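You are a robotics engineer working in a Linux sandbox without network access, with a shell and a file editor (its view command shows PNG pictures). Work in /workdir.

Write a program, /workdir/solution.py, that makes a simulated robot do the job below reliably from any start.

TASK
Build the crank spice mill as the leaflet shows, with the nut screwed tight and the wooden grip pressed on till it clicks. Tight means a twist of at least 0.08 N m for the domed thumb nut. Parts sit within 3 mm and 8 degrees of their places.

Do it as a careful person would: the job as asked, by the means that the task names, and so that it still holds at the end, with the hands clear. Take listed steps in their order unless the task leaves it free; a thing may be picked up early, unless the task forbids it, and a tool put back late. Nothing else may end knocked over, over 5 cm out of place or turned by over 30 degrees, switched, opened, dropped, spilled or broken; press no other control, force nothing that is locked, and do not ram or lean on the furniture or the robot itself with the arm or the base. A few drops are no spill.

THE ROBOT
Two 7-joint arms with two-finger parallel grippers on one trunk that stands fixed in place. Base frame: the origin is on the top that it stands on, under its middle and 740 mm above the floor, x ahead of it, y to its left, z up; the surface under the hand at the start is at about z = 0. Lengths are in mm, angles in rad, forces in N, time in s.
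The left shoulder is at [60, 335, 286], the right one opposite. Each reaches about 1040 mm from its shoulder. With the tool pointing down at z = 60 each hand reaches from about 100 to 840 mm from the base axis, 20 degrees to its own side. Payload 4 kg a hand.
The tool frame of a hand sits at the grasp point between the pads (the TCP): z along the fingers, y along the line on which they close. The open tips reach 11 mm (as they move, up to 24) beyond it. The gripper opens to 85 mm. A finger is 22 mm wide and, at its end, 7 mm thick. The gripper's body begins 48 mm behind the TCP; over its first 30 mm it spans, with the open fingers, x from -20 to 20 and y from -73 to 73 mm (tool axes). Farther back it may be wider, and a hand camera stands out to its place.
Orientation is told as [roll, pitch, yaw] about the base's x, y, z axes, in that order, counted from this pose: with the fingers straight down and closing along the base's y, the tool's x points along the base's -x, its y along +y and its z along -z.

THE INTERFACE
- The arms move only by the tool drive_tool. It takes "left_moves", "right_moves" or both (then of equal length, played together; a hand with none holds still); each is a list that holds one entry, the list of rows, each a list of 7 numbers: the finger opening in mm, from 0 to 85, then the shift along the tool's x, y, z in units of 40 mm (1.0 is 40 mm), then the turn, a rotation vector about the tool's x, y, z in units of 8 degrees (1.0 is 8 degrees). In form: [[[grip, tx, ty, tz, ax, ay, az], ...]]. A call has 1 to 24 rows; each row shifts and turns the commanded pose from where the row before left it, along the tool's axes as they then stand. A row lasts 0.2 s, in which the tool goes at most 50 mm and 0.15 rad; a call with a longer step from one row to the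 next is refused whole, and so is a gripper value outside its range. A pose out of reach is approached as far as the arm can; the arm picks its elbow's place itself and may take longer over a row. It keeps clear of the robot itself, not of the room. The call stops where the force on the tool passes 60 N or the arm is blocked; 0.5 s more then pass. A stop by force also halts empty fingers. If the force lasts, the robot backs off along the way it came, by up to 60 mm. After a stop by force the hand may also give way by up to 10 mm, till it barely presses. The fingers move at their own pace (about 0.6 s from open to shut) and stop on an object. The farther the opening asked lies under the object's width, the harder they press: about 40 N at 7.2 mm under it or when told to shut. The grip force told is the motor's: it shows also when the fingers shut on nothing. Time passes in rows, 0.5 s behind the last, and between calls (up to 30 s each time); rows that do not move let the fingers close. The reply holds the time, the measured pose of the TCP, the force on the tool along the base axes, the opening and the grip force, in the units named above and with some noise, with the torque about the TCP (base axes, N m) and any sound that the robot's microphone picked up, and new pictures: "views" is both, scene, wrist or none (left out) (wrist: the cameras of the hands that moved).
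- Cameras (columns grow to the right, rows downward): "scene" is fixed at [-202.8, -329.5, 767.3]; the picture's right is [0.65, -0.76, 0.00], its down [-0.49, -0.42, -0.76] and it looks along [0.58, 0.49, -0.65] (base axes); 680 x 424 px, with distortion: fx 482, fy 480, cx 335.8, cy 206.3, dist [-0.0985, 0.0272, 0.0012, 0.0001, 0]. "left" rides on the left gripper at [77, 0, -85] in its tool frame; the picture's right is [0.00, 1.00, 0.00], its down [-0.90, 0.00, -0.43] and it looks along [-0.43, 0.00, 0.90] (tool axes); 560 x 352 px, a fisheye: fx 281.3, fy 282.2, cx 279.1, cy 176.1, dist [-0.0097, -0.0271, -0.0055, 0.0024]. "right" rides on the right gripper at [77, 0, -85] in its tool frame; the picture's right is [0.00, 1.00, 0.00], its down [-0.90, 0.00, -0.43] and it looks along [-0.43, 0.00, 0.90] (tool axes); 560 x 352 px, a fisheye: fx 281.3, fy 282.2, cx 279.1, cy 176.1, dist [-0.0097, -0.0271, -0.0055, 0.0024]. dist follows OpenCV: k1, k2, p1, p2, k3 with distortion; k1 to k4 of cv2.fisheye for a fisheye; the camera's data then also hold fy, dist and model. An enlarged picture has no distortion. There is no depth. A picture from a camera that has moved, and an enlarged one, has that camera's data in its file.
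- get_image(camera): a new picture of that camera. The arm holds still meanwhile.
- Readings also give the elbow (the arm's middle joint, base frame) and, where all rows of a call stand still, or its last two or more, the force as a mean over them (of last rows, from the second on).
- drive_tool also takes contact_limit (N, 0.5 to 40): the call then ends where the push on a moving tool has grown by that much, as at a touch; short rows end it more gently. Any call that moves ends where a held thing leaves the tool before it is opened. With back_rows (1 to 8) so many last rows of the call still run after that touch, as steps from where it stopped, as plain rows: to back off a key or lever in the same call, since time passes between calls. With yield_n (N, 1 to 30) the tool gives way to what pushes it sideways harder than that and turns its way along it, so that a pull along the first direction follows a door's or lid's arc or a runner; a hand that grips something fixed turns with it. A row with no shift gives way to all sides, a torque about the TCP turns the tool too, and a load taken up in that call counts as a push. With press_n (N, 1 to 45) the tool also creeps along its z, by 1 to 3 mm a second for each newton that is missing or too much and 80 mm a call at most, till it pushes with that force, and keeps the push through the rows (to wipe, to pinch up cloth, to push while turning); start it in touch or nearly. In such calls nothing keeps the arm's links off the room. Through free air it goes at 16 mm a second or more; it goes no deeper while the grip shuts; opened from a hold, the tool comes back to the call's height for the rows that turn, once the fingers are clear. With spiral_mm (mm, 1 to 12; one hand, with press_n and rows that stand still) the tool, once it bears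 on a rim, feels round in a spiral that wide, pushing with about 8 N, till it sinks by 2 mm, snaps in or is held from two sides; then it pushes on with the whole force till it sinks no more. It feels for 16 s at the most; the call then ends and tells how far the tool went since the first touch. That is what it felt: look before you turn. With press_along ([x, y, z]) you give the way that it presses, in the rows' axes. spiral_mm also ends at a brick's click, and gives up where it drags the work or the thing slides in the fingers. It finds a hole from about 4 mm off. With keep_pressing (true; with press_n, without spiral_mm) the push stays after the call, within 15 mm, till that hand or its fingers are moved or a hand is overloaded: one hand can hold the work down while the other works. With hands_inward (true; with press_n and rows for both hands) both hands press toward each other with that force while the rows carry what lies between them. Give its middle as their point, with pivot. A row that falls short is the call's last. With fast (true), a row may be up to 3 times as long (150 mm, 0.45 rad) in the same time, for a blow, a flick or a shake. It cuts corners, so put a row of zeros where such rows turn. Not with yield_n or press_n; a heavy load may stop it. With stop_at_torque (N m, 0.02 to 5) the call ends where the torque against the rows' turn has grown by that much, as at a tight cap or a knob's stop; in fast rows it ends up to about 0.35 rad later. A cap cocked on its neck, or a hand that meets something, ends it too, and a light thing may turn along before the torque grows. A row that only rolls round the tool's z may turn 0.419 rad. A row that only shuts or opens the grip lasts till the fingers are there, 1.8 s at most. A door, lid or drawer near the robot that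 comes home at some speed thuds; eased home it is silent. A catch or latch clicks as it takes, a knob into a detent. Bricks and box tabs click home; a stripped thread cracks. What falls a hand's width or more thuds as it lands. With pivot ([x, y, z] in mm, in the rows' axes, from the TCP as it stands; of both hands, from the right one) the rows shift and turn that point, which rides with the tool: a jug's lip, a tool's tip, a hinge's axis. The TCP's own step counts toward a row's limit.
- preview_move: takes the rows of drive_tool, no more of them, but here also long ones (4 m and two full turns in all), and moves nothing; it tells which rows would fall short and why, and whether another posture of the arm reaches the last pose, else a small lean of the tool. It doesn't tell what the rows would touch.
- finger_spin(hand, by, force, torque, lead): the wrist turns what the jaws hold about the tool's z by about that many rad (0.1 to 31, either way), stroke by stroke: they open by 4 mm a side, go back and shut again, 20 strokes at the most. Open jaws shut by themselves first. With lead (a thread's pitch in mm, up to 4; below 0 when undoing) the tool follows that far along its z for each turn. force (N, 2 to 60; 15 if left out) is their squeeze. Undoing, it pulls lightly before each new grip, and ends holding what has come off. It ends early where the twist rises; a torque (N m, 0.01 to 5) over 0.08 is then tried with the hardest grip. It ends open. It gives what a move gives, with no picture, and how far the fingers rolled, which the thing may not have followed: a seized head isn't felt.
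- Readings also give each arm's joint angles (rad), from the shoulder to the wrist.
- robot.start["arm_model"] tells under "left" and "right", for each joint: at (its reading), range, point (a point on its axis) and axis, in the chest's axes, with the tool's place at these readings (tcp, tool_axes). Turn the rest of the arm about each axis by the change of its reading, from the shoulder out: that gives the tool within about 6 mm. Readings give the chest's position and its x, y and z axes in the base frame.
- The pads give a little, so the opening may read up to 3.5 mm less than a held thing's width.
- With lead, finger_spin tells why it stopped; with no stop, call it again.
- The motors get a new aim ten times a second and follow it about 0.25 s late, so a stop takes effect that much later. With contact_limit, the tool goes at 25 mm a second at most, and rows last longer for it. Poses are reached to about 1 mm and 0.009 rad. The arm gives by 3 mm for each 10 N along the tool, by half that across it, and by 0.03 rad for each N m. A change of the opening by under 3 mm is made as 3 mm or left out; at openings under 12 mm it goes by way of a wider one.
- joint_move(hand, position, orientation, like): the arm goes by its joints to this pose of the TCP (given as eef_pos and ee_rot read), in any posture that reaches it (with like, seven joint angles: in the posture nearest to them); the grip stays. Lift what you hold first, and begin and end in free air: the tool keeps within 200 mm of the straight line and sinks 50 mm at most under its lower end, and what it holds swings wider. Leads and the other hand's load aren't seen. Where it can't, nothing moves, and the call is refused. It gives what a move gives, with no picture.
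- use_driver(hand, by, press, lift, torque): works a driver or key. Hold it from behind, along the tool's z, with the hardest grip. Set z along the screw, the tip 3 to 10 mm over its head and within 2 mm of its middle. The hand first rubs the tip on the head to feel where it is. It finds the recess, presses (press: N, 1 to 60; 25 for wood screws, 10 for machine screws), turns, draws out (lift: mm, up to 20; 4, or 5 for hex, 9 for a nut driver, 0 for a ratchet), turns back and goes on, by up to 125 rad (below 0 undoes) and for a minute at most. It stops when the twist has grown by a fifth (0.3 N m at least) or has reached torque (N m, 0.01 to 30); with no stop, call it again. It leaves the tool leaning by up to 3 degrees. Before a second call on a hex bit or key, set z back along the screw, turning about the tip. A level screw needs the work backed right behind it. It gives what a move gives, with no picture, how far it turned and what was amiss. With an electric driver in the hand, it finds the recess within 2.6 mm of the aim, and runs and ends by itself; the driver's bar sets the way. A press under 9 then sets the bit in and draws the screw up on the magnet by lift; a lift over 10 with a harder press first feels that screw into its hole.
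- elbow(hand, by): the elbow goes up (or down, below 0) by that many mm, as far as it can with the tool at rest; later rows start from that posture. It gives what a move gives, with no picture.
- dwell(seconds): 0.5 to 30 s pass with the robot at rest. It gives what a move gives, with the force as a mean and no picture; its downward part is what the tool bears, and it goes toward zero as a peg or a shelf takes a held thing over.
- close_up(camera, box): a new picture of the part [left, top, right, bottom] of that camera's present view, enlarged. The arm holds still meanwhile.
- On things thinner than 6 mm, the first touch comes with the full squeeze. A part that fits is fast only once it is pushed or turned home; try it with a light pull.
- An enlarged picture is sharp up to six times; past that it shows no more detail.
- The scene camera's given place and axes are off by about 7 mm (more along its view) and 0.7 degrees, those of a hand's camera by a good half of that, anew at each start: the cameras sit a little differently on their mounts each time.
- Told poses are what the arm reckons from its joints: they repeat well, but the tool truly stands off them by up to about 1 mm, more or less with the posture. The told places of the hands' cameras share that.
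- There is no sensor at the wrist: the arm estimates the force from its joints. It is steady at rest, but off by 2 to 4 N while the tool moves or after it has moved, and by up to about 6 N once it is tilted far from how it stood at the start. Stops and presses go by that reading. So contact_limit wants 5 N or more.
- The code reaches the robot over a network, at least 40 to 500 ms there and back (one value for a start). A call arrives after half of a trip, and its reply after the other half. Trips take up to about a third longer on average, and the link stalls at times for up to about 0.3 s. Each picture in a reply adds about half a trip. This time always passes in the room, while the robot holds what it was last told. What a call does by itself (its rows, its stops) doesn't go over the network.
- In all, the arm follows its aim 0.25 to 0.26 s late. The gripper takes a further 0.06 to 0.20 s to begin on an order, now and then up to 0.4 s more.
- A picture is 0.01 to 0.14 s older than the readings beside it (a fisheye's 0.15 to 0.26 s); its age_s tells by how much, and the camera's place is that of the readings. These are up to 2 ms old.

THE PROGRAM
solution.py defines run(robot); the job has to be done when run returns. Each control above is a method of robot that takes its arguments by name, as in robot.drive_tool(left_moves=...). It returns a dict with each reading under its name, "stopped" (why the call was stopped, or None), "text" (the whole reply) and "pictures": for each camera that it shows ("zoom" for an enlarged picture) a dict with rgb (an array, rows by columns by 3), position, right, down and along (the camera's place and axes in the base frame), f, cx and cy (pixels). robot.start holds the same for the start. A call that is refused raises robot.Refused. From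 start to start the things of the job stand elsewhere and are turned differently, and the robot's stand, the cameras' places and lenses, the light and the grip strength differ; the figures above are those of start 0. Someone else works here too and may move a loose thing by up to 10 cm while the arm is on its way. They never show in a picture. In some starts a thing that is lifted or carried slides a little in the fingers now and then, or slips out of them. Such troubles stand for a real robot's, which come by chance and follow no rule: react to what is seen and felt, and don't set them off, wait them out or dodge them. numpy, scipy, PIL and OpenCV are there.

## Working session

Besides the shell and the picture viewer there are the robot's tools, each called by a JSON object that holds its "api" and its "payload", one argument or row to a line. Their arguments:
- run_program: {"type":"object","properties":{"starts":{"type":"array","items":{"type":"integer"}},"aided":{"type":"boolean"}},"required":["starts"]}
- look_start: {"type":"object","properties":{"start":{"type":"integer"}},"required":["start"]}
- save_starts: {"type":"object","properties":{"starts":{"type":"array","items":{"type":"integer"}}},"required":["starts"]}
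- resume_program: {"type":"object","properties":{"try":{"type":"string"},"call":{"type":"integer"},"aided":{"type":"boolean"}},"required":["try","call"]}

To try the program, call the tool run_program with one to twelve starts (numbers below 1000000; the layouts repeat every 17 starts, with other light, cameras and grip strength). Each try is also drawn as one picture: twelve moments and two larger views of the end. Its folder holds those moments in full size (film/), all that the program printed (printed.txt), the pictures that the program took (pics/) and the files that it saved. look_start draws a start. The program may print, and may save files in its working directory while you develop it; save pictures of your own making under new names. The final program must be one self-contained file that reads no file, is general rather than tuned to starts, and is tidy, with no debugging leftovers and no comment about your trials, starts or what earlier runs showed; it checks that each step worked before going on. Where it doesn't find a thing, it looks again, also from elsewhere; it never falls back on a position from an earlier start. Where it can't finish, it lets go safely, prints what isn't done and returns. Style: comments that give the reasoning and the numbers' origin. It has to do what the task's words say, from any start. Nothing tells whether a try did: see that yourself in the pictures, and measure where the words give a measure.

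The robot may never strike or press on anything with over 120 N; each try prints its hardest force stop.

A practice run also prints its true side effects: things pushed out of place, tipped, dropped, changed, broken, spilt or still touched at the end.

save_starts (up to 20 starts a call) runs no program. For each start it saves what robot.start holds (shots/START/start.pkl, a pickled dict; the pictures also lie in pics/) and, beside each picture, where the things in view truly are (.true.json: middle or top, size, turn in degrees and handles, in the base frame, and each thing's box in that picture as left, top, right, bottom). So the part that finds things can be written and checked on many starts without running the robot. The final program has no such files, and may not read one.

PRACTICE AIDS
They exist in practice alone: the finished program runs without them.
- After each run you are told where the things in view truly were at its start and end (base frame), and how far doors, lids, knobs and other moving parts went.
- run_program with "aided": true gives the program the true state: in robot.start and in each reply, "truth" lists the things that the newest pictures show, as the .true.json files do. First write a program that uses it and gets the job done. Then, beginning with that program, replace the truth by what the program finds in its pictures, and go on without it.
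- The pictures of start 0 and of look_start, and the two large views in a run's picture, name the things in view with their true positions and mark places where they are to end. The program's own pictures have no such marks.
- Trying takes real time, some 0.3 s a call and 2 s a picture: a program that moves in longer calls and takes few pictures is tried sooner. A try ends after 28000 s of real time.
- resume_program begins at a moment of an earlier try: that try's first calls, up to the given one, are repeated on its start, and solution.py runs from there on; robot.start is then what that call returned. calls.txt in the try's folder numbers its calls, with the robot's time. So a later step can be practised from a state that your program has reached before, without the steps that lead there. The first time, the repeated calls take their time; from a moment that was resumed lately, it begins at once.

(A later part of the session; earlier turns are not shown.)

```bash
cd /workdir; cat dev/p9d_builder.py
```

```text
# ======================================================================================
# Building the mill
# ======================================================================================

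# The height of each part's foot on the mill, from the parts' sizes. The nut and the grip
# rest that high before they are driven home.
SEATS = {"ring burr": 68.0, "spindle": 51.0, "hopper": 86.0, "cover": 130.0, "collar": 156.0,
         "setting ring": 168.0, "crank": 178.0, "nut": 192.3, "grip": 185.3}
# The height from which each part is let down: 4 mm over the first thing that it meets.
TIP_HEIGHT = SEATS["spindle"] + SPINDLE_TOP
ENTRIES = dict.fromkeys(SEATS, TIP_HEIGHT + 4) | {"ring burr": 90.0, "spindle": 103.0, "grip": 206.0}
TIGHT_NUT = 187.0  # the height of the nut's foot on the crank
# The drawer's way in the body's frame: before the mouth, 2 mm over its floor; as far in as
# the fingers beside it allow; and home.
DRAWER_WAY = [pose(None, place) for place in ((0, -142, 14), (0, -93, 14), (0, -50, 12))]
PLINTH_REACH = 88.0  # from the body's axis to a corner of its plinth
FACING = -np.pi / 2  # the body's yaw with its mouth toward the robot
THREAD_PITCH = 0.8  # of M5
NUT_TORQUE = 0.15  # N m; about twice what counts as tight
TRIES = 5  # for each step


class Builder(Handler):
    """The leaflet's steps."""

    @property
    def body(self):
        return self.places["body"]

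    # ---------------------------------------------------------------- the body

    def stand_body(self):
        """Stand the body with its mouth toward the robot, where the drawer has room."""
        self.locate("body")
        sides = sorted((self.body @ pose(about_z(yaw)) for yaw in circle(4)),
                       key=lambda frame: -frame[0, 1])
        # The side that faces the leaflet can't be seen; it is the one if no other is.
        self.places["body"] = next((side for side in sides[:3] if self.shows_mouth(side)), sides[3])
        self.site, in_the_way = self.choose_site()
        for name in in_the_way:
            self.set_down(self.pick(name, for_use=False))
        if self.site is not self.body:
            self.slide_body()
            self.locate("body")
            if not self.shows_mouth(self.body):
                raise Trouble("the body's mouth doesn't face the robot")
            if self.choose_site()[0] is not self.body:
                raise Trouble("the body didn't get to its site")

    def choose_site(self):
        """Where to build, and the loose things that lie in the way there. Both hands work
        best about 400 mm ahead of the robot."""
        clouds = {name: carry(frame, SHAPES[name].cloud) for name, frame in self.places.items()
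                  if name != "body"} | {"mast": MAST}
        loose = self.loose()

        def weigh(site, turning):
            rooms = {name: self.clearance([RUN_UP], site, cloud) for name, cloud in clouds.items()}
            for name, cloud in clouds.items() if turning else ():
                low = cloud[cloud[:, 2] < 90, :2] - site[:2, 3]
                rooms[name] = min(rooms[name], np.linalg.norm(low, axis=1).min() - PLINTH_REACH)
            in_the_way = [name for name in loose if rooms[name] < 3]
            room = min(room for name, room in rooms.items() if name not in in_the_way)
            return tightness(room - 3) + len(in_the_way), site, in_the_way

        x, y = self.body[:2, 3]
        if 320 < x < 460 and abs(wrap(heading(self.body[:3, 0]) - FACING)) < 0.35:
            cost, site, in_the_way = weigh(self.body, False)
            if cost < 1:
                return site, in_the_way
        best = np.inf, None, None
        options = itertools.product(range(330, 451, 10), y + np.arange(-80, 81, 8), (0, -0.2, 0.2))
        for cost, place, askew in sorted(
                (np.hypot(ahead - x, aside - y) / 150 + abs(ahead - 400) / 200 + abs(askew),
                 (ahead, aside, 0), askew) for ahead, aside, askew in options):
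            if cost < best[0]:
                extra, site, in_the_way = weigh(pose(about_z(FACING + askew), place), True)
                best = min(best, (cost + extra, site, in_the_way), key=lambda entry: entry[0])
        if best[1] is None:
            raise Trouble("there is no room to build")
        return best[1:]

    def slide_body(self):
        """Take the body by its top, slide it to its site and turn it there."""
        start, middle, best = self.body, self.site[:3, 3], (np.inf, None)
        short = wrap(heading(self.site[:3, 0]) - heading(start[:3, 0]))
        for arm, spin in itertools.product(self.rig.arms, (short, short - np.sign(short) * 2 * np.pi)):
            obstacles = self.obstacles(arm, ["body"])
            way = [start] + [pose(about_z(angle) @ start[:3, :3], middle)
                             for angle in np.linspace(0, spin, int(abs(spin) / 0.15) + 2)]
            for grasp in grasps("body", start):
                tools = [frame @ grasp.tool for frame in way]
                cost = max(map(arm.strain, tools)) + 0.15 * abs(spin)
                if cost < best[0]:
                    cost += tightness(min(self.clearance(gripper(54), tool, obstacles)
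                                          for tool in tools) - 5)
                    best = min(best, (cost, (arm, grasp, way)), key=lambda entry: entry[0])
        if best[1] is None:
            raise Trouble("no hand can turn the body")
        arm, grasp, way = best[1]
        self.grasp("body", arm, grasp, 54)
        try:
            arm.go(*(frame @ inverse(arm.load.hold) for frame in way[1:]), step=8, turn_step=0.08, rest=2)
        finally:
            self.release(arm)

    # ---------------------------------------------------------------- the hands' roles

    def takers(self, name):
        """The arms that work at ease over the mill, which is up to 565 mm from the shoulder.
        Of these the first drives the nut; the small parts lie on the right."""
        arms = [arm for arm in (self.rig.right, self.rig.left)
                if np.hypot(*(self.site[:3, 3] - arm.shoulder)[:2]) < 565]
        arms = arms or [self.rig.left if self.site[1, 3] > 0 else self.rig.right]
        return arms[:1] if name == "nut" else arms

    def sideways(self, bearing, radius, height, roll=0.0):
        """A level hand that points at the mill's axis; unrolled, its camera is on top."""
        return pose(downward(bearing + np.pi, -np.pi / 2) @ about_z(roll),
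                    self.body[:3, 3] + radius * level(bearing) + height * UP)

    def crank_bearing(self):
        """Where the crank has to point for the hand that doesn't drive the nut to hold it."""
        helper = self.rig.other(self.takers("nut")[0])
        side = np.sign(helper.shoulder[1]) * np.pi / 2

        def cost(bearing):
            fork = max(helper.strain(self.sideways(bearing, radius, 177)) for radius in (88, 150))
            pliers = min(helper.strain(self.sideways(bearing, 89, 196, roll))
                         for roll in (-np.pi / 2, np.pi / 2))
            return max(fork, pliers) + 0.3 * abs(bearing - side)
        return min(side + np.arange(-0.3, 0.31, 0.1), key=cost)

    def seating(self, arm, name, hold, width):
        if name == "drawer":
            ways = [[self.body @ stop for stop in DRAWER_WAY[:2]]]
        else:
            if name == "nut" and (arm not in self.takers(name) or tilt(hold) < np.pi - 0.06):
                return np.inf, None
            if name == "crank" and abs(hold[1, 2]) > 0.09:  # pinched by its corners
                return np.inf, None
            place = carry(self.places["crank"], PIN) if name == "grip" else self.body[:3, 3]
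            yaws = circle(24)
            if name == "spindle":  # so that its square suits the crank
                yaws = self.crank_bearing() + circle(4)
            elif name == "crank":
                square_yaw = heading(self.places["spindle"][:3, 0])
                bearing = self.crank_bearing()
                yaws = [bearing + wrap(square_yaw - bearing, np.pi / 2)]
            ways = [[pose(about_z(yaw), [*place[:2], height])
                     for height in (ENTRIES[name] + 6, SEATS[name])] for yaw in yaws]
        obstacles, best = self.obstacles(arm, [name]), (np.inf, None)
        blocks = gripper(min(WIDE_OPEN, width + 11))
        options = []
        for way in ways:
            tools = [frame @ inverse(hold) for frame in way]
            options.append((max(map(arm.strain, tools)), abs(arm.posture(tools[0])[0][6]), tools, way))
        for strain, roll, tools, way in sorted(options, key=lambda option: option[:2]):
            cost = strain + 0.05 * roll
            if strain < STRAIN_LIMIT and cost < best[0]:
                cost += tightness(min(self.clearance(blocks, tool, obstacles) for tool in tools))
                best = min(best, (cost, way[-1]), key=lambda entry: entry[0])
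        return best

    # ---------------------------------------------------------------- the drawer

    def slide_drawer_in(self):
        if "drawer" not in self.built:
            self.enter_drawer()
        out = self.sight_drawer()
        if out > 1.0:
            self.push_drawer(out)
            out = self.sight_drawer()
        if out > 1.5:
            raise Trouble(f"the drawer still stands out by {out:.1f} mm")

    def enter_drawer(self):
        """Slide the drawer half in, which is as far as the fingers beside it can go."""
        arm = self.fetch("drawer")
        load = arm.load
        self.travel(arm, self.body @ pose(None, [0, -10, 12]) @ DRAWER_WAY[0] @ inverse(load.hold))
        load.check()
        before, inside = (self.body @ stop @ inverse(load.hold) for stop in DRAWER_WAY[:2])
        arm.go(before, step=10, rest=1)
        arm.settle(before)
        if arm.drive(arm.aim @ inverse(before) @ inside, step=3, contact_limit=TOUCH, rest=1):
            self.still_held(arm)
            arm.go(before, step=5)
            raise Trouble("the drawer catches on the body's mouth")
        self.lower(arm, 1.5)
        self.release(arm)
        self.built.append("drawer")

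    def sight_drawer(self):
        """Measure how far the drawer stands out of the body."""
        self.locate("body")
        self.site, home = self.body, self.body @ DRAWER_WAY[2]
        front = carry(self.body, [0, -75, 32])
        view = self.look(self.nearer_arm(front), front, 75, 200, heading(self.body[:3, 1]), 0.4)
        found = max((fit(SHAPES["drawer"], home @ pose(None, [0, -out, 0]), [view], SLIDE + SWIVEL,
                         3.0, [(SHAPES["body"], self.body)], self.body[:3, :3], (1, 20, 0, 0, 0, 0.02))
                     for out in range(0, 49, 6)), key=lambda found: found.share)
        if found.share < SIGHTED:
            self.built.remove("drawer")
            raise Trouble("the drawer doesn't show in the body")
        self.places["drawer"] = found.frame
        return -carry(inverse(home), found.frame[:3, 3])[1]

    def push_drawer(self, out):
        """Push on the knob, 26 mm before the drawer's front, with the side of the shut fingers.
        The body is too light to be felt, so the push goes by measure, 1 mm past home."""
        def finger(out, yaw):
            return self.body @ pose(downward(yaw), [0, -50 - out - 26 - PAD, 24 + tip_reach(0)])

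        def cost(arm, yaw):
            obstacles = self.obstacles(arm, ["drawer"])
            return max(arm.strain(tool) + tightness(self.clearance(gripper(0), tool, obstacles))
                       for tool in (finger(out + 12, yaw), finger(-1, yaw)))

        arm, yaw = min(itertools.product(self.rig.arms, (-np.pi / 2, np.pi / 2)),
                       key=lambda way: cost(*way))
        self.travel(arm, finger(out + 12, yaw), 0)
        arm.settle(finger(out + 12, yaw), within=0.5)
        if not arm.drive(finger(-1, yaw), step=3, contact_limit=TOUCH + 4, rest=2):
            arm.settle(finger(-1, yaw), within=0.4)
        arm.go(finger(14, yaw), step=8)

    # ---------------------------------------------------------------- the stack

    def screens(self, arm, *without):
        """What may hide some of the mill from a hand's camera, as (shape, frame)."""
        parts = [(SHAPES[name], self.places[name]) for name in self.built if name not in without]
        return parts + [(arm.load.shape, arm.load.frame)] if arm.load else parts

    def sight_body(self, arm):
        """Measure the body with the camera that has just measured the held part."""
        view = arm.zoom(carry(self.body, square(54, 40, 86).corners))
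        found = fit(SHAPES["body"], self.body, [view], SLIDE + SWIVEL, 2.0, self.screens(arm),
                    sway=(2, 2, 2, 0.03, 0.03, 0.03))
        if found.share < 0.7 * SIGHTED:
            raise Trouble("the body doesn't show where it stood")
        self.note("body", found.frame)

    def sight_entry(self, arm, seat):
        """Measure what the held part has to go onto. Returns the part's pose over that."""
        name = arm.load.name
        if name in ("ring burr", "spindle", "hopper"):
            self.sight_body(arm)
            place = self.body[:3, 3]
        elif name == "grip":
            view = arm.zoom(ball(carry(self.places["crank"], PIN - 10 * UP), 25))
            found = fit(CRANK_END, self.places["crank"], [view], SLIDE, 2.5, self.screens(arm, "crank"))
            if found.share < SIGHTED:
                raise Trouble("the crank's pin doesn't show where it should")
            place = carry(found.frame, PIN)
        else:
            view = arm.zoom(ball(carry(self.places["spindle"], 134 * UP), 22))
            tip = fit_tip(self.places["spindle"], view, self.screens(arm, "spindle")).frame
            self.places["spindle"], place = tip, tip[:3, 3]
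            if name == "crank":
                yaw = heading(seat[:3, 0])
                seat = pose(about_z(yaw + wrap(heading(tip[:3, 0]) - yaw, np.pi / 2)))
        return pose(seat[:3, :3], [*place[:2], ENTRIES[name]])

    def sink(self, arm, entry, height, step):
        """Lower the held part to a height, under a pose. Returns how far short it stopped."""
        for _ in range(2):  # the force reading's wander can pass for one touch, hardly for two
            short = arm.load.frame[2, 3] - height
            if short < 0.6 or not self.lower(arm, short, step):
                break
        short = arm.load.frame[2, 3] - height
        if short < 1.5 and entry is not None:
            arm.settle(pose(entry[:3, :3], [*entry[:2, 3], height]) @ inverse(arm.load.hold))
        return short

    def put_on(self, name):
        """Bring a part to its seat. Returns the arm, which still holds it."""
        arm = self.fetch(name)
        load = arm.load
        seat = self.seating(arm, name, load.hold, load.width)[1]
        # First wait beyond the place, so that the camera sees that past the part.
        over = pose(seat[:3, :3], [*seat[:2, 3], ENTRIES[name] + 6]) @ inverse(load.hold)
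        beyond = {"crank": 16, "hopper": 0, "spindle": 25}.get(name, load.shape.high[0] + 6)
        aside = [-beyond, 0, 0]
        if name == "crank" and load.hold[0, 0] > 0:  # its arm lies between its eye and the camera
            aside = [load.hold[0, 3] - 25, 20, 0]
        self.travel(arm, shifted(over, about_z(heading(over[:3, 0])) @ aside))
        load.check()
        entry = self.sight_entry(arm, seat)
        arm.go(shifted(entry, 6 * UP) @ inverse(load.hold), entry @ inverse(load.hold), step=15, rest=1)
        arm.settle(entry @ inverse(load.hold))
        # The stops on the way, with the step down to each: the hand is set right again
        # wherever a close fit begins.
        axis = pose(entry[:3, :3], self.body[:3, 3])
        stops = {"spindle": [(entry, 64, 3)], "hopper": [(entry, 101, 5)],
                 "cover": [(entry, 178, 1.5), (axis, 139, 3)], "collar": [(entry, 176, 1.5)],
                 "setting ring": [(entry, 176, 1.5)], "crank": [(entry, 189, 1.5)]}.get(name, [])
        for under, height, step in [*stops, (None, SEATS[name] - 1, 0.8 if name == "crank" else 1.2)]:
            if self.sink(arm, under, height, step) > (1.5 if under is not None else 3.0):
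                short = load.frame[2, 3] - SEATS[name]
                arm.go(shifted(arm.aim, (ENTRIES[name] + 6 - load.frame[2, 3]) * UP), step=8)
                raise Trouble(f"the {name} catches {short:.1f} mm over its seat")
        return arm

    def stack(self, name):
        """Put a part on the mill and let go of it."""
        arm = self.put_on(name)
        self.release(arm)
        self.places[name] = pose(about_z(heading(self.places[name][:3, 0])),
                                 self.body[:3, 3] + SEATS[name] * UP)
        self.built.append(name)

    # ---------------------------------------------------------------- nut and grip

    def sight_crank(self, arm):
        """Measure where the crank points and how it hangs. Returns its bearing."""
        crank = self.places["crank"]
        middle = carry(crank, [40, 0, 8])
        views = [self.look(arm, middle, 65, 165, arm.easy_yaw(middle) + roll, 0.45) for roll in (-0.7, 0.7)]
        starts = [pose(about_z(heading(crank[:3, 0]) + swing) @ turn([0, droop, 0]), crank[:3, 3])
                  for swing in (0, -0.1, 0.1) for droop in (0.02, 0.15)]
        found = max((fit(SHAPES["crank"], start, views, range(6), 3.0, self.screens(arm, "crank"),
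                         sway=(3, 3, 3, 0.1, 0.1, 0.2)) for start in starts), key=lambda found: found.share)
        if found.share < SIGHTED:
            raise Trouble("the crank doesn't show on the spindle")
        if "grip" in self.built:
            self.places["grip"] = found.frame @ inverse(crank) @ self.places["grip"]
        self.places["crank"] = found.frame
        return heading(found.frame[:3, 0])

    def screw_nut_on(self):
        """One hand turns the nut, while the other's open fingers keep the crank from turning."""
        driver = self.takers("nut")[0]
        helper = self.rig.other(driver)
        bearing = self.sight_crank(driver)
        if "nut" not in self.built:
            self.put_on("nut")
        else:
            self.take_nut(driver, 0.0)
        self.places["nut"], driver.load, driver.needed = driver.load.frame, None, True
        self.built += ["nut"] * ("nut" not in self.built)
        fork, away = (self.sideways(bearing, radius, 177) for radius in (88, 150))
        self.travel(helper, away, 40)
        helper.go(fork, step=10, rest=1)
        helper.settle(fork, within=0.5)
        helper.jaws(17)
        rolled, tight = 0.0, 0
        while tight < 2 and rolled < 70:  # 5.3 mm of thread take about 42 rad
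            reply = self.rig.call("finger_spin", hand=driver.side, by=1.0 if tight else 12.0, force=15,
                                  torque=NUT_TORQUE, lead=THREAD_PITCH)
            rolled += reply["fingers rolled"]
            tight = tight + 1 if "torque" in (reply["stopped"] or "") else 0
            driver.aim, driver.opening = driver.pose, driver.width
            driver.settle(pose(downward(heading(-driver.aim[:3, 0])), [*self.body[:2, 3], driver.aim[2, 3]]),
                          within=0.5)
        driver.go(shifted(driver.aim, 35 * UP), step=10)
        driver.needed = False
        helper.jaws(40)
        helper.go(away, step=10)
        self.places["nut"] = pose(None, self.body[:3, 3] + TIGHT_NUT * UP)
        if tight < 2:
            raise Trouble("the nut turns without getting tight")
        self.sight_crank(driver)

    def take_nut(self, arm, spin):
        """Grip the nut on the spindle from above, with room in the wrist for a turn."""
        width, height = PINCHES["nut"]
        self.places["nut"] = pose(None, self.places["nut"][:3, 3])
        yaw = arm.easy_yaw(self.body[:3, 3]) - spin / 2
        self.grasp("nut", arm, pinch(height * UP, yaw, 0.0, width), width + 15)

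    def press_grip_on(self):
        """Set the grip on the pin. Pressing on it would bend the crank and tip the mill, so
        the helping hand then squeezes grip and crank together, like pliers."""
        self.rig.heard = ""
        if "grip" not in self.built:
            self.release(self.put_on("grip"))
            self.built.append("grip")
        helper = self.rig.other(self.takers("nut")[0])
        bearing = heading(self.places["grip"][:3, 3] - self.body[:3, 3])
        middle = self.places["grip"][2, 3] + (33 - 7) / 2  # from the crank's underside to the grip's top
        roll = min((-np.pi / 2, np.pi / 2),
                   key=lambda roll: helper.strain(self.sideways(bearing, 89, middle, roll)))
        upright, away, pliers = (self.sideways(bearing, radius, middle, angle)
                                 for radius, angle in ((150, 0), (150, roll), (89, roll)))
        self.travel(helper, upright, 66)
        helper.go(away, rest=1)
        helper.settle(away, within=0.6)
        met = helper.drive(helper.aim @ inverse(away) @ pliers, step=5, contact_limit=TOUCH + 2, rest=1)
        if not met:
            helper.settle(pliers, within=0.6)
            helper.jaws(0)
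            helper.drive(helper.aim, rest=5)
            helper.jaws(66)
        helper.go(away, step=10)
        helper.go(upright)
        if not self.rig.heard:
            raise Trouble("the grip didn't click")

    def point_crank(self):
        """Turn the crank by the nut, the way that tightens it, to where the leaflet shows it,
        and set the spindle in the middle of its play."""
        arm = self.takers("nut")[0]
        spin = wrap(heading(self.body[:3, 0]) - self.sight_crank(arm) + np.pi - 0.3) - np.pi + 0.3
        self.take_nut(arm, spin)
        held = arm.load.frame
        way = [pose(about_z(angle), [*self.body[:2, 3], held[2, 3]]) @ inverse(arm.load.hold)
               for angle in np.linspace(0, spin, int(abs(spin) / 0.1) + 2)[1:]]
        arm.go(*way, rest=2)
        arm.settle(way[-1])
        for name in ("crank", "grip"):
            self.places[name] = arm.load.frame @ inverse(held) @ self.places[name]
        self.release(arm)
        off = wrap(self.sight_crank(arm) - heading(self.body[:3, 0]))
        if abs(off) > 0.06:
            raise Trouble(f"the crank points {np.degrees(off):.0f} degrees aside")

    # ---------------------------------------------------------------- the whole job

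    def recover(self):
        """After trouble: note what was dropped, and draw both hands back from the work."""
        for arm in self.rig.arms:
            arm.needed = False
            if arm.load and arm.width < arm.load.width - 2.5:
                self.places[arm.load.name] = arm.load.home
                arm.load = None
            if arm.aim[2, 2] > -0.5:  # a level hand leaves the crank backward
                arm.jaws(66)
                arm.drive(arm.aim @ pose(None, [0, 0, -60]), step=10)
            elif arm.aim[2, 3] < 240:
                arm.drive(shifted(arm.aim, (250 - arm.aim[2, 3]) * UP), step=15)

    def attempt(self, step):
        for _ in range(TRIES):
            try:
                step()
                return True
            except Trouble as trouble:
                print(f"trouble: {trouble}")
                self.recover()
        return False

    def build(self):
        """Returns the steps that aren't done."""
        steps = {"look over the bench": self.survey, "stand the body ready": self.stand_body,
                 "slide the drawer in": self.slide_drawer_in}
        for name in list(SEATS)[:-2]:
            steps[f"put the {name} on"] = functools.partial(self.stack, name)
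        steps |= {"screw the nut tight": self.screw_nut_on, "press the grip on": self.press_grip_on,
                  "point the crank": self.point_crank}
        undone = list(steps)
        while undone and self.attempt(steps[undone[0]]):
            print(f"done: {undone.pop(0)}")
        return undone

    def finish(self):
        """Set down whatever is still held, and take the hands away."""
        for arm in self.rig.arms:
            if arm.load:
                self.attempt(lambda: arm.load and self.set_down(arm))
        for arm in self.parks:
            self.attempt(lambda: self.park(arm))


def run(robot):
    builder = Builder(robot)
    undone = builder.build()
    builder.finish()
    print("not done: " + "; ".join(undone) if undone else "the mill is built")
```

```bash
cd /workdir; cat dev/p2_view.py dev/p3_shape.py dev/p4_fit.py
```

```text
# ======================================================================================
# Pictures
# ======================================================================================

def told_camera(picture):
    axes = np.stack([picture["right"], picture["down"], picture["along"]], axis=1)
    return pose(Rotation.from_matrix(axes).as_matrix(), picture["position"])


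class View:
    """A picture with its lens and its place. A hand camera's place is reckoned from the
    tool's pose and the arm's mount, so that a later calibration improves old views too."""

    def __init__(self, picture, arm=None):
        self.rgb = np.ascontiguousarray(picture["rgb"])
        self.focal = np.array([picture["f"], picture.get("fy", picture["f"])], float)
        self.centre = np.array([picture["cx"], picture["cy"]], float)
        self.lens = picture.get("model")
        self.dist = picture.get("dist")
        self.size = np.array(self.rgb.shape[1::-1])
        self.told = told_camera(picture)
        self.arm = arm
        self.tool = arm.pose if arm else None
        self.opening = arm.width if arm else None

    @property
    def camera(self):
        return self.tool @ self.arm.mount if self.arm else self.told

    def project(self, points):
        """Pixels of points of the base frame."""
        return self.pixels(carry(inverse(self.camera), points))

    def pixels(self, points):
        """Pixels of points of the camera's frame, by OpenCV's lens models."""
        across, depth = points[..., :2], points[..., 2:]
        if self.lens == "fisheye":
            radius = np.linalg.norm(across, axis=-1, keepdims=True) + 1e-9
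            angle = np.minimum(np.arctan2(radius, depth), 1.5)
            flat = across / radius * angle * np.polyval([*self.dist[::-1], 1], angle ** 2)
        else:
            flat = across / np.maximum(depth, 1e-3)
            if self.lens:
                k1, k2, p1, p2, k3 = self.dist
                x, y = flat[..., :1], flat[..., 1:]
                r2 = x * x + y * y
                skew = np.concatenate([2 * p1 * x * y + p2 * (r2 + 2 * x * x),
                                       2 * p2 * x * y + p1 * (r2 + 2 * y * y)], axis=-1)
                flat = flat * np.polyval([k3, k2, k1, 1], r2) + skew
        return flat * self.focal + self.centre

    def rays(self, pixels):
        """Unit rays in the camera's frame, for a fisheye or an enlarged picture."""
        flat = (np.asarray(pixels, float) - self.centre) / self.focal
        if self.lens != "fisheye":
            return unit(np.concatenate([flat, np.ones_like(flat[..., :1])], axis=-1))
        radius = angle = np.linalg.norm(flat, axis=-1, keepdims=True) + 1e-9
        for _ in range(10):
            angle = radius / np.polyval([*self.dist[::-1], 1], angle ** 2)
        return np.concatenate([flat / radius * np.sin(angle), np.cos(angle)], axis=-1)

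    def shows(self, pixels, margin=2):
        inside = np.all((pixels >= margin) & (pixels <= self.size - 1 - margin), axis=-1)
        if self.lens == "fisheye":  # its corners are black beyond about 1 rad off the axis
            inside &= np.linalg.norm((pixels - self.centre) / self.focal, axis=-1) < 0.97
        return inside


def sample(image, pixels):
    """An image's values at an array of pixel places with two leading axes."""
    pixels = pixels.astype(np.float32)
    return cv2.remap(image, pixels[..., 0], pixels[..., 1], cv2.INTER_LINEAR,
                     borderMode=cv2.BORDER_REPLICATE)


# ======================================================================================
# Shapes: solids that tell which of their edges a camera can see
# ======================================================================================

SKIN = 0.25  # solids count as this much thinner, so that they don't hide their own edges


def line_edge(a, b, spacing):
    """Rows of (point, direction) along a straight edge, short of its corners."""
    a, b = np.array(a, float), np.array(b, float)
    count = max(2, int(np.linalg.norm(b - a) / spacing))
    points = a + np.outer((np.arange(count) + 0.5) / count, b - a)
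    return np.hstack([points, np.tile(unit(b - a), (count, 1))])


def ring_edge(radius, height, count):
    angle = circle(count)
    cos, sin, zero = np.cos(angle), np.sin(angle), np.zeros(count)
    return np.stack([radius * cos, radius * sin, zero + height, -sin, cos, zero], axis=1)


class Box:
    """A block, given by its extent along x, y and z."""

    def __init__(self, x, y, z):
        self.low, self.high = np.sort(np.array([x, y, z], float), axis=1).T
        self.corners = np.array(list(itertools.product(*zip(self.low, self.high))))

    def holds(self, points, skin=SKIN):
        inside = np.abs(points - (self.low + self.high) / 2) < (self.high - self.low) / 2 - skin
        return inside[..., 0] & inside[..., 1] & inside[..., 2]

    def distance(self, points):
        outside = np.maximum(self.low - points, points - self.high)
        return np.linalg.norm(np.maximum(outside, 0), axis=-1) + np.minimum(outside.max(-1), 0)

    def crossed(self, points, eye):
        """Whether the block lies between each point and the eye."""
        ends = (np.array([self.low, self.high])[:, None] - points) / (eye - points + 1e-9)
        enter, leave = ends.min(axis=0).max(axis=-1), ends.max(axis=0).min(axis=-1)
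        return (enter < leave) & (leave > 0) & (enter < 1)

    def edges(self, _eye, spacing):
        found = []
        for axis in range(3):
            for picks in ((0, 0), (0, 1), (1, 0), (1, 1)):
                a = np.where(np.insert(picks, axis, 0), self.high, self.low)
                b = np.where(np.insert(picks, axis, 1), self.high, self.low)
                found.append(line_edge(a, b, spacing))
        return np.vstack(found)

    def surface(self, spacing):
        ticks = [np.linspace(a, b, int(np.ceil((b - a) / spacing)) + 1)
                 for a, b in zip(self.low, self.high)]
        points = np.stack(np.meshgrid(*ticks), axis=-1).reshape(-1, 3)
        return points[~self.holds(points)]


class Lathe:
    """A turned solid: its section as (radius, height) corners, counter-clockwise."""

    GRID = 10  # cells to the mm in the table of what is inside

    def __init__(self, section):
        self.section = np.array(section, float)
        self.origin = np.array([-1.0, self.section[:, 1].min() - 1])
        cells = np.round((self.section - self.origin) * self.GRID).astype(np.int32)
        cells[self.section[:, 0] == 0, 0] = 0
        filled = cv2.fillPoly(np.zeros(cells.max(axis=0)[::-1] + self.GRID, np.uint8), [cells], 1)
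        self.depth = (cv2.distanceTransform(filled, cv2.DIST_L2, 3)
                      - cv2.distanceTransform(1 - filled, cv2.DIST_L2, 3)) / self.GRID

    def holds(self, points, skin=SKIN):
        column = (np.hypot(points[..., 0], points[..., 1]) - self.origin[0]) * self.GRID
        row = (points[..., 2] - self.origin[1]) * self.GRID
        return self.depth[np.clip(row, 0, self.depth.shape[0] - 1).astype(int),
                          np.clip(column, 0, self.depth.shape[1] - 1).astype(int)] > skin

    def edges(self, eye, spacing):
        """Sharp corners, and the outline where the surface turns away from the eye."""
        sides = np.roll(self.section, -1, axis=0) - self.section
        normals = unit(sides[:, ::-1] * [1, -1])
        found = []
        for k, (radius, height) in enumerate(self.section):
            if radius > 0:
                ring = ring_edge(radius, height, int(np.clip(2 * np.pi * radius / spacing, 16, 96)))
                if normals[k - 1] @ normals[k] > np.cos(0.55):  # too blunt to show by itself
                    sight = np.stack([ring[:, :2] @ eye[:2] / radius - radius,
                                      eye[2] - ring[:, 2]], axis=1)
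                    ring = ring[(sight @ normals[k - 1]) * (sight @ normals[k]) < 0]
                found.append(ring)
            outward, upward = normals[k]
            if outward > 0.05 and np.linalg.norm(sides[k]) > 1.5:
                cosine = (radius - upward * (eye[2] - height) / outward) / np.hypot(*eye[:2] + 1e-9)
                for sign in (-1, 1) if abs(cosine) < 0.97 else ():
                    ray = level(heading(eye) + sign * np.arccos(cosine))
                    far = self.section[k] + sides[k]
                    found.append(line_edge(radius * ray + height * UP, far[0] * ray + far[1] * UP,
                                           spacing))
        return np.vstack(found)

    def surface(self, spacing):
        rings = []
        for a, b in zip(self.section, np.roll(self.section, -1, axis=0)):
            for radius, height in np.linspace(a, b, int(np.linalg.norm(b - a) / spacing) + 2)[:-1]:
                rings.append(ring_edge(radius, height, int(2 * np.pi * radius / spacing) + 4))
        return np.vstack(rings)[:, :3]


class Placed:
    """A solid that is shifted or turned within its shape."""

    def __init__(self, solid, place, rotation=None):
        self.solid, self.frame = solid, pose(rotation, place)

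    @property
    def corners(self):
        return carry(self.frame, self.solid.corners)

    def distance(self, points):
        return self.solid.distance(carry(inverse(self.frame), points))

    def holds(self, points, skin=SKIN):
        return self.solid.holds(carry(inverse(self.frame), points), skin)

    def edges(self, eye, spacing):
        found = self.solid.edges(carry(inverse(self.frame), eye), spacing)
        return np.hstack([carry(self.frame, found[:, :3]), found[:, 3:] @ self.frame[:3, :3].T])

    def surface(self, spacing):
        return carry(self.frame, self.solid.surface(spacing))


class Shape:
    """Solids less hollows. `grain` is how far the real edges stray from these (mm)."""

    def __init__(self, solids, hollows=(), spacing=2.0, grain=0.15):
        self.solids, self.hollows = list(solids), list(hollows)
        self.spacing, self.grain = spacing, grain
        cloud = np.vstack([piece.surface(5.0) for piece in self.solids + self.hollows])
        self.cloud = cloud[self.holds(cloud, -SKIN) & ~self.holds(cloud)]
        self.low, self.high = self.cloud.min(axis=0), self.cloud.max(axis=0)
        self.box, self.middle = Box(*zip(self.low, self.high)), (self.low + self.high) / 2
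        self.reach = np.linalg.norm(self.cloud - self.middle, axis=1).max()

    def holds(self, points, skin=SKIN):
        inside = np.any([piece.holds(points, skin) for piece in self.solids], axis=0)
        for piece in self.hollows:
            inside &= ~piece.holds(points, -skin)
        return inside

    def top(self):
        """Points on the faces that show from above, a little in from their edges."""
        ticks = [np.arange(a, b, step) for a, b, step in zip(self.low, self.high, (2, 2, 0.5))]
        grid = np.stack(np.meshgrid(*ticks), axis=-1)[:, :, ::-1]
        inside = self.holds(grid, 0.6)
        return grid[(*np.indices(inside.shape[:2]), inside.argmax(axis=2))][inside.any(axis=2)]

    def hides(self, points, eye):
        """Whether the shape lies between each point and the eye (all in the shape's frame)."""
        sight = unit(eye - points)
        nearest = np.einsum("ij,ij->i", self.middle - points, sight)
        aside = np.linalg.norm(points + nearest[:, None] * sight - self.middle, axis=1)
        near = (aside < self.reach) & (nearest > -self.reach)
        steps = np.maximum(nearest[near] - self.reach, 0.5)[:, None] + np.linspace(
            0, 2 * self.reach, int(min(self.reach * 2.5, 90)))
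        hidden = np.zeros(len(points), bool)
        hidden[near] = self.holds(points[near, None] + steps[..., None] * sight[near, None]).any(1)
        return hidden

    def edges(self, eye):
        """Rows of (point, direction) on the edges that show from the eye."""
        return self.edges_from(tuple(np.round(eye / 5) * 5 + 0.1))  # 5 mm change next to nothing

    @functools.lru_cache(maxsize=400)
    def edges_from(self, eye):
        eye = np.array(eye)
        found = np.vstack([piece.edges(eye, self.spacing) for piece in self.solids + self.hollows])
        found = found[self.holds(found[:, :3], -SKIN) & ~self.holds(found[:, :3])]
        return found[~self.hides(found[:, :3], eye)]


def tip_reach(opening):
    """How far the fingertips stand beyond the TCP: they swing on links 57 mm long, from
    11 mm when open to 24 mm when nearly shut."""
    return np.sqrt(57.0 ** 2 - (opening / 2 - 6.5) ** 2) - 33.3


@functools.lru_cache(maxsize=200)
def gripper(opening):
    """The gripper as blocks in the tool's frame, measured in pictures from the other hand.
    First come the wrist, the block behind it and the camera, which its own camera can't see."""
    tip, half = tip_reach(opening), opening / 2
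    blocks = [Box((-44, 44), (-44, 44), (-340, -98)), Box((-70, -35), (-19, 19), (-130, -83)),
              Box((35, 98), (-22, 22), (-130, -82)), Box((-20, 20), (-43, 43), (-100, -48))]
    links = np.linspace((half, half + 32, tip - 42), (0, 63 + 0.1 * opening, -70 - 0.3 * opening), 5)
    for side in (-1, 1):
        blocks += [Box((-11, 11), (side * half, side * (half + 7)), (tip - 38, tip)),
                   Box((-8, 8), (side * half, side * (half + 14)), (tip - 45, tip - 6))]
        for lower, upper in zip(links, links[1:]):
            blocks.append(Box((-16, 16), (side * upper[0], side * max(lower[1], upper[1])),
                              (lower[2], upper[2])))
    return blocks
# ======================================================================================
# Fitting a shape to the edges in pictures
# ======================================================================================

SLIDE, SWIVEL, LIFT, TILT = (0, 1), (5,), (2,), (3, 4)  # the six freedoms, by their index
VIEW_SLACK = 0.35  # mm by which single views may disagree, as the told poses are a little off
COMPASS = np.arange(12) * np.pi / 12
MOUNT_SWAY = (5, 5, 5, 0.01, 0.01, 0.01)  # a hand camera's told place is off by 4 mm, 0.4 degrees


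def tones(view):
    """The picture on a scale on which edges are about as strong in shade as in light."""
    if not hasattr(view, "tones"):
        view.tones = np.log(view.rgb.astype(np.float32) + 25)
    return view.tones


def visible_edges(shape, frame, view, others=()):
    """Points and directions (base frame) of the shape's edges that the view shows."""
    eye = view.camera[:3, 3]
    edges = shape.edges(carry(inverse(frame), eye))
    points, directions = carry(frame, edges[:, :3]), edges[:, 3:] @ frame[:3, :3].T
    keep = view.shows(view.project(points), 4)
    keep &= np.linalg.norm(np.cross(directions, unit(points - eye)), axis=1) > 0.2
    if view.arm:
        local = carry(inverse(view.tool), points)
        for block in gripper(view.opening)[3:]:
            keep &= ~block.crossed(local, view.arm.mount[:3, 3])
    for other, place in others:
        into = inverse(place)
        keep &= ~other.hides(carry(into, points), carry(into, eye))
    return points[keep], directions[keep]


class Edges:
    """The steps in brightness or colour that a view shows across a set of model edges."""

    def __init__(self, view, points, directions, span):
        self.view, self.points = view, points
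        pixels = view.project(points)
        along = unit(view.project(points + 0.2 * directions) - pixels)
        across = along[:, ::-1] * [1, -1]
        # How many pixels an edge moves across itself for a mm along each base axis.
        self.rate = np.stack([np.sum((view.project(points + axis) - pixels) * across, axis=1)
                              for axis in np.eye(3) * 0.1], axis=1) / 0.1
        self.scale = np.linalg.norm(self.rate, axis=1) + 1e-6
        self.rate /= self.scale[:, None]
        self.across = across
        reach = int(np.clip(span * np.median(self.scale), 4, 70)) + 3
        steps = np.arange(-reach, reach + 1)
        lines = pixels[:, None] + steps[None, :, None] * across[:, None]
        profile = sum(sample(tones(view), lines + side * along[:, None]) for side in (-2, 0, 2)) / 3
        slope = cv2.sepFilter2D(profile, -1, np.array([-1, -2, 0, 2, 1]) / 8, np.ones(1))
        strength = np.sqrt(np.mean(slope ** 2, axis=2)) * view.shows(lines)
        before, middle, after = strength[:, 1:-3], strength[:, 2:-2], strength[:, 3:-1]
        peak = (middle > before) & (middle >= after)
        fine = 0.5 * (before - after) / np.minimum(before - 2 * middle + after, -1e-9)
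        self.offsets = (steps[2:-2] + np.where(peak, fine, 0)) / self.scale[:, None]
        # Grain and wood figure stay near 0.005 a pixel; real edges reach 0.03 and more.
        self.weights = peak * middle ** 2 / (middle ** 2 + 0.016 ** 2)

    def rates(self, pivot, axes):
        """How far each edge moves across itself for a shift along, and a turn about, the axes."""
        return np.hstack([self.rate @ axes, np.cross(self.points - pivot, self.rate) @ axes])

    def match(self, moved, width):
        """For edges moved across by so many mm: the gap to the likeliest step, and its weight."""
        width = np.maximum(width, 0.7 / self.scale)[:, None]
        gaps = self.offsets - moved[:, None]
        likely = self.weights * np.exp(-0.5 * (gaps / width) ** 2)
        best = np.arange(len(gaps)), likely.argmax(axis=1)
        return gaps[best], likely[best]

    def share(self, weights):
        """The share of the edges that is borne out, in the direction where that is least:
        the long lines of a rim or of the wood's figure don't pass for a whole thing."""
        facing = (self.across @ [np.cos(COMPASS), np.sin(COMPASS)]) ** 2 + 0.02
        return np.min(weights @ facing / (facing.sum(axis=0) + 2))  # a few points prove little


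class Fit:
    """A shape's fitted pose, with the share of its edges that each view bears out."""

    def __init__(self, frame, shares, counts):
        self.frame, self.shares = frame, np.array(shares)
        self.count = int(np.sum(counts))
        self.share = float(np.average(shares, weights=np.add(counts, 1e-6))) if shares else 0.0


def fit(shape, frame, views, free, doubt=2.0, others=(), axes=None, sway=None, calibrate=()):
    """Move a shape from a pose that is some `doubt` mm off until its edges meet those in the
    views. `free` lists the freedoms, along and about `axes` (the base's if left out); `sway`
    tells how far each may be expected to go (mm or rad). The camera mounts of the arms in
    `calibrate` are fitted as well."""
    axes = np.eye(3) if axes is None else axes
    free = list(free)
    sway = np.array([20, 20, 20, 0.5, 0.5, 1.0] if sway is None else sway, float)[free]
    # The unknowns: the freedoms, six for each mount, and a small shift of each view.
    mounts = {arm: len(free) + 6 * k + np.arange(6) for k, arm in enumerate(calibrate)}
    kept = len(free) + 6 * len(mounts)
    stiffness = np.concatenate([sway, np.tile(MOUNT_SWAY, len(mounts)),
                                np.full(3 * len(views), VIEW_SLACK)]) ** -2.0
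    total = np.zeros(len(stiffness))
    widths = [max(doubt * 0.55 ** k, shape.grain) for k in range(9)
              if doubt * 0.55 ** (k - 1) > shape.grain] + [shape.grain]
    shares, counts = [], []
    for width in widths:
        pivot = carry(frame, shape.middle)
        sets = []
        for k, view in enumerate(views):
            points, directions = visible_edges(shape, frame, view, others)
            if len(points) < 6:
                continue
            edges = Edges(view, points, directions, 3.5 * width + 1)
            effect = np.zeros((len(points), len(stiffness)))
            effect[:, :len(free)] = edges.rates(pivot, axes)[:, free]
            if view.arm in mounts:
                effect[:, mounts[view.arm]] = -edges.rates(view.camera[:3, 3], view.camera[:3, :3])
            effect[:, kept + 3 * k:kept + 3 * k + 3] = edges.rate * (len(views) > 1)
            sets.append((edges, effect))
        taken = total * (np.arange(len(total)) < kept)  # what frame and mounts already hold
        for _ in range(6):
            normal, pull = np.diag(stiffness), -stiffness * total
            shares, counts = [], []
            for edges, effect in sets:
                gaps, weights = edges.match(effect @ (total - taken), width)
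                shares.append(edges.share(weights))
                counts.append(len(weights))
                # Neighbouring points share their errors: about four count as one.
                weights = weights / (4 * np.maximum(width, 0.7 / edges.scale) ** 2)
                normal = normal + effect.T @ (effect * weights[:, None])
                pull = pull + effect.T @ (gaps * weights)
            total = total + np.linalg.solve(normal, pull)
        change, step = total - taken, np.zeros(6)
        step[free] = change[:len(free)]
        frame = pose(turn(axes @ step[3:]), pivot + axes @ step[:3]) @ shifted(frame, -pivot)
        for arm, columns in mounts.items():
            arm.mount = arm.mount @ pose(turn(change[columns[3:]]), change[columns[:3]])
    return Fit(frame, shares, counts)
```

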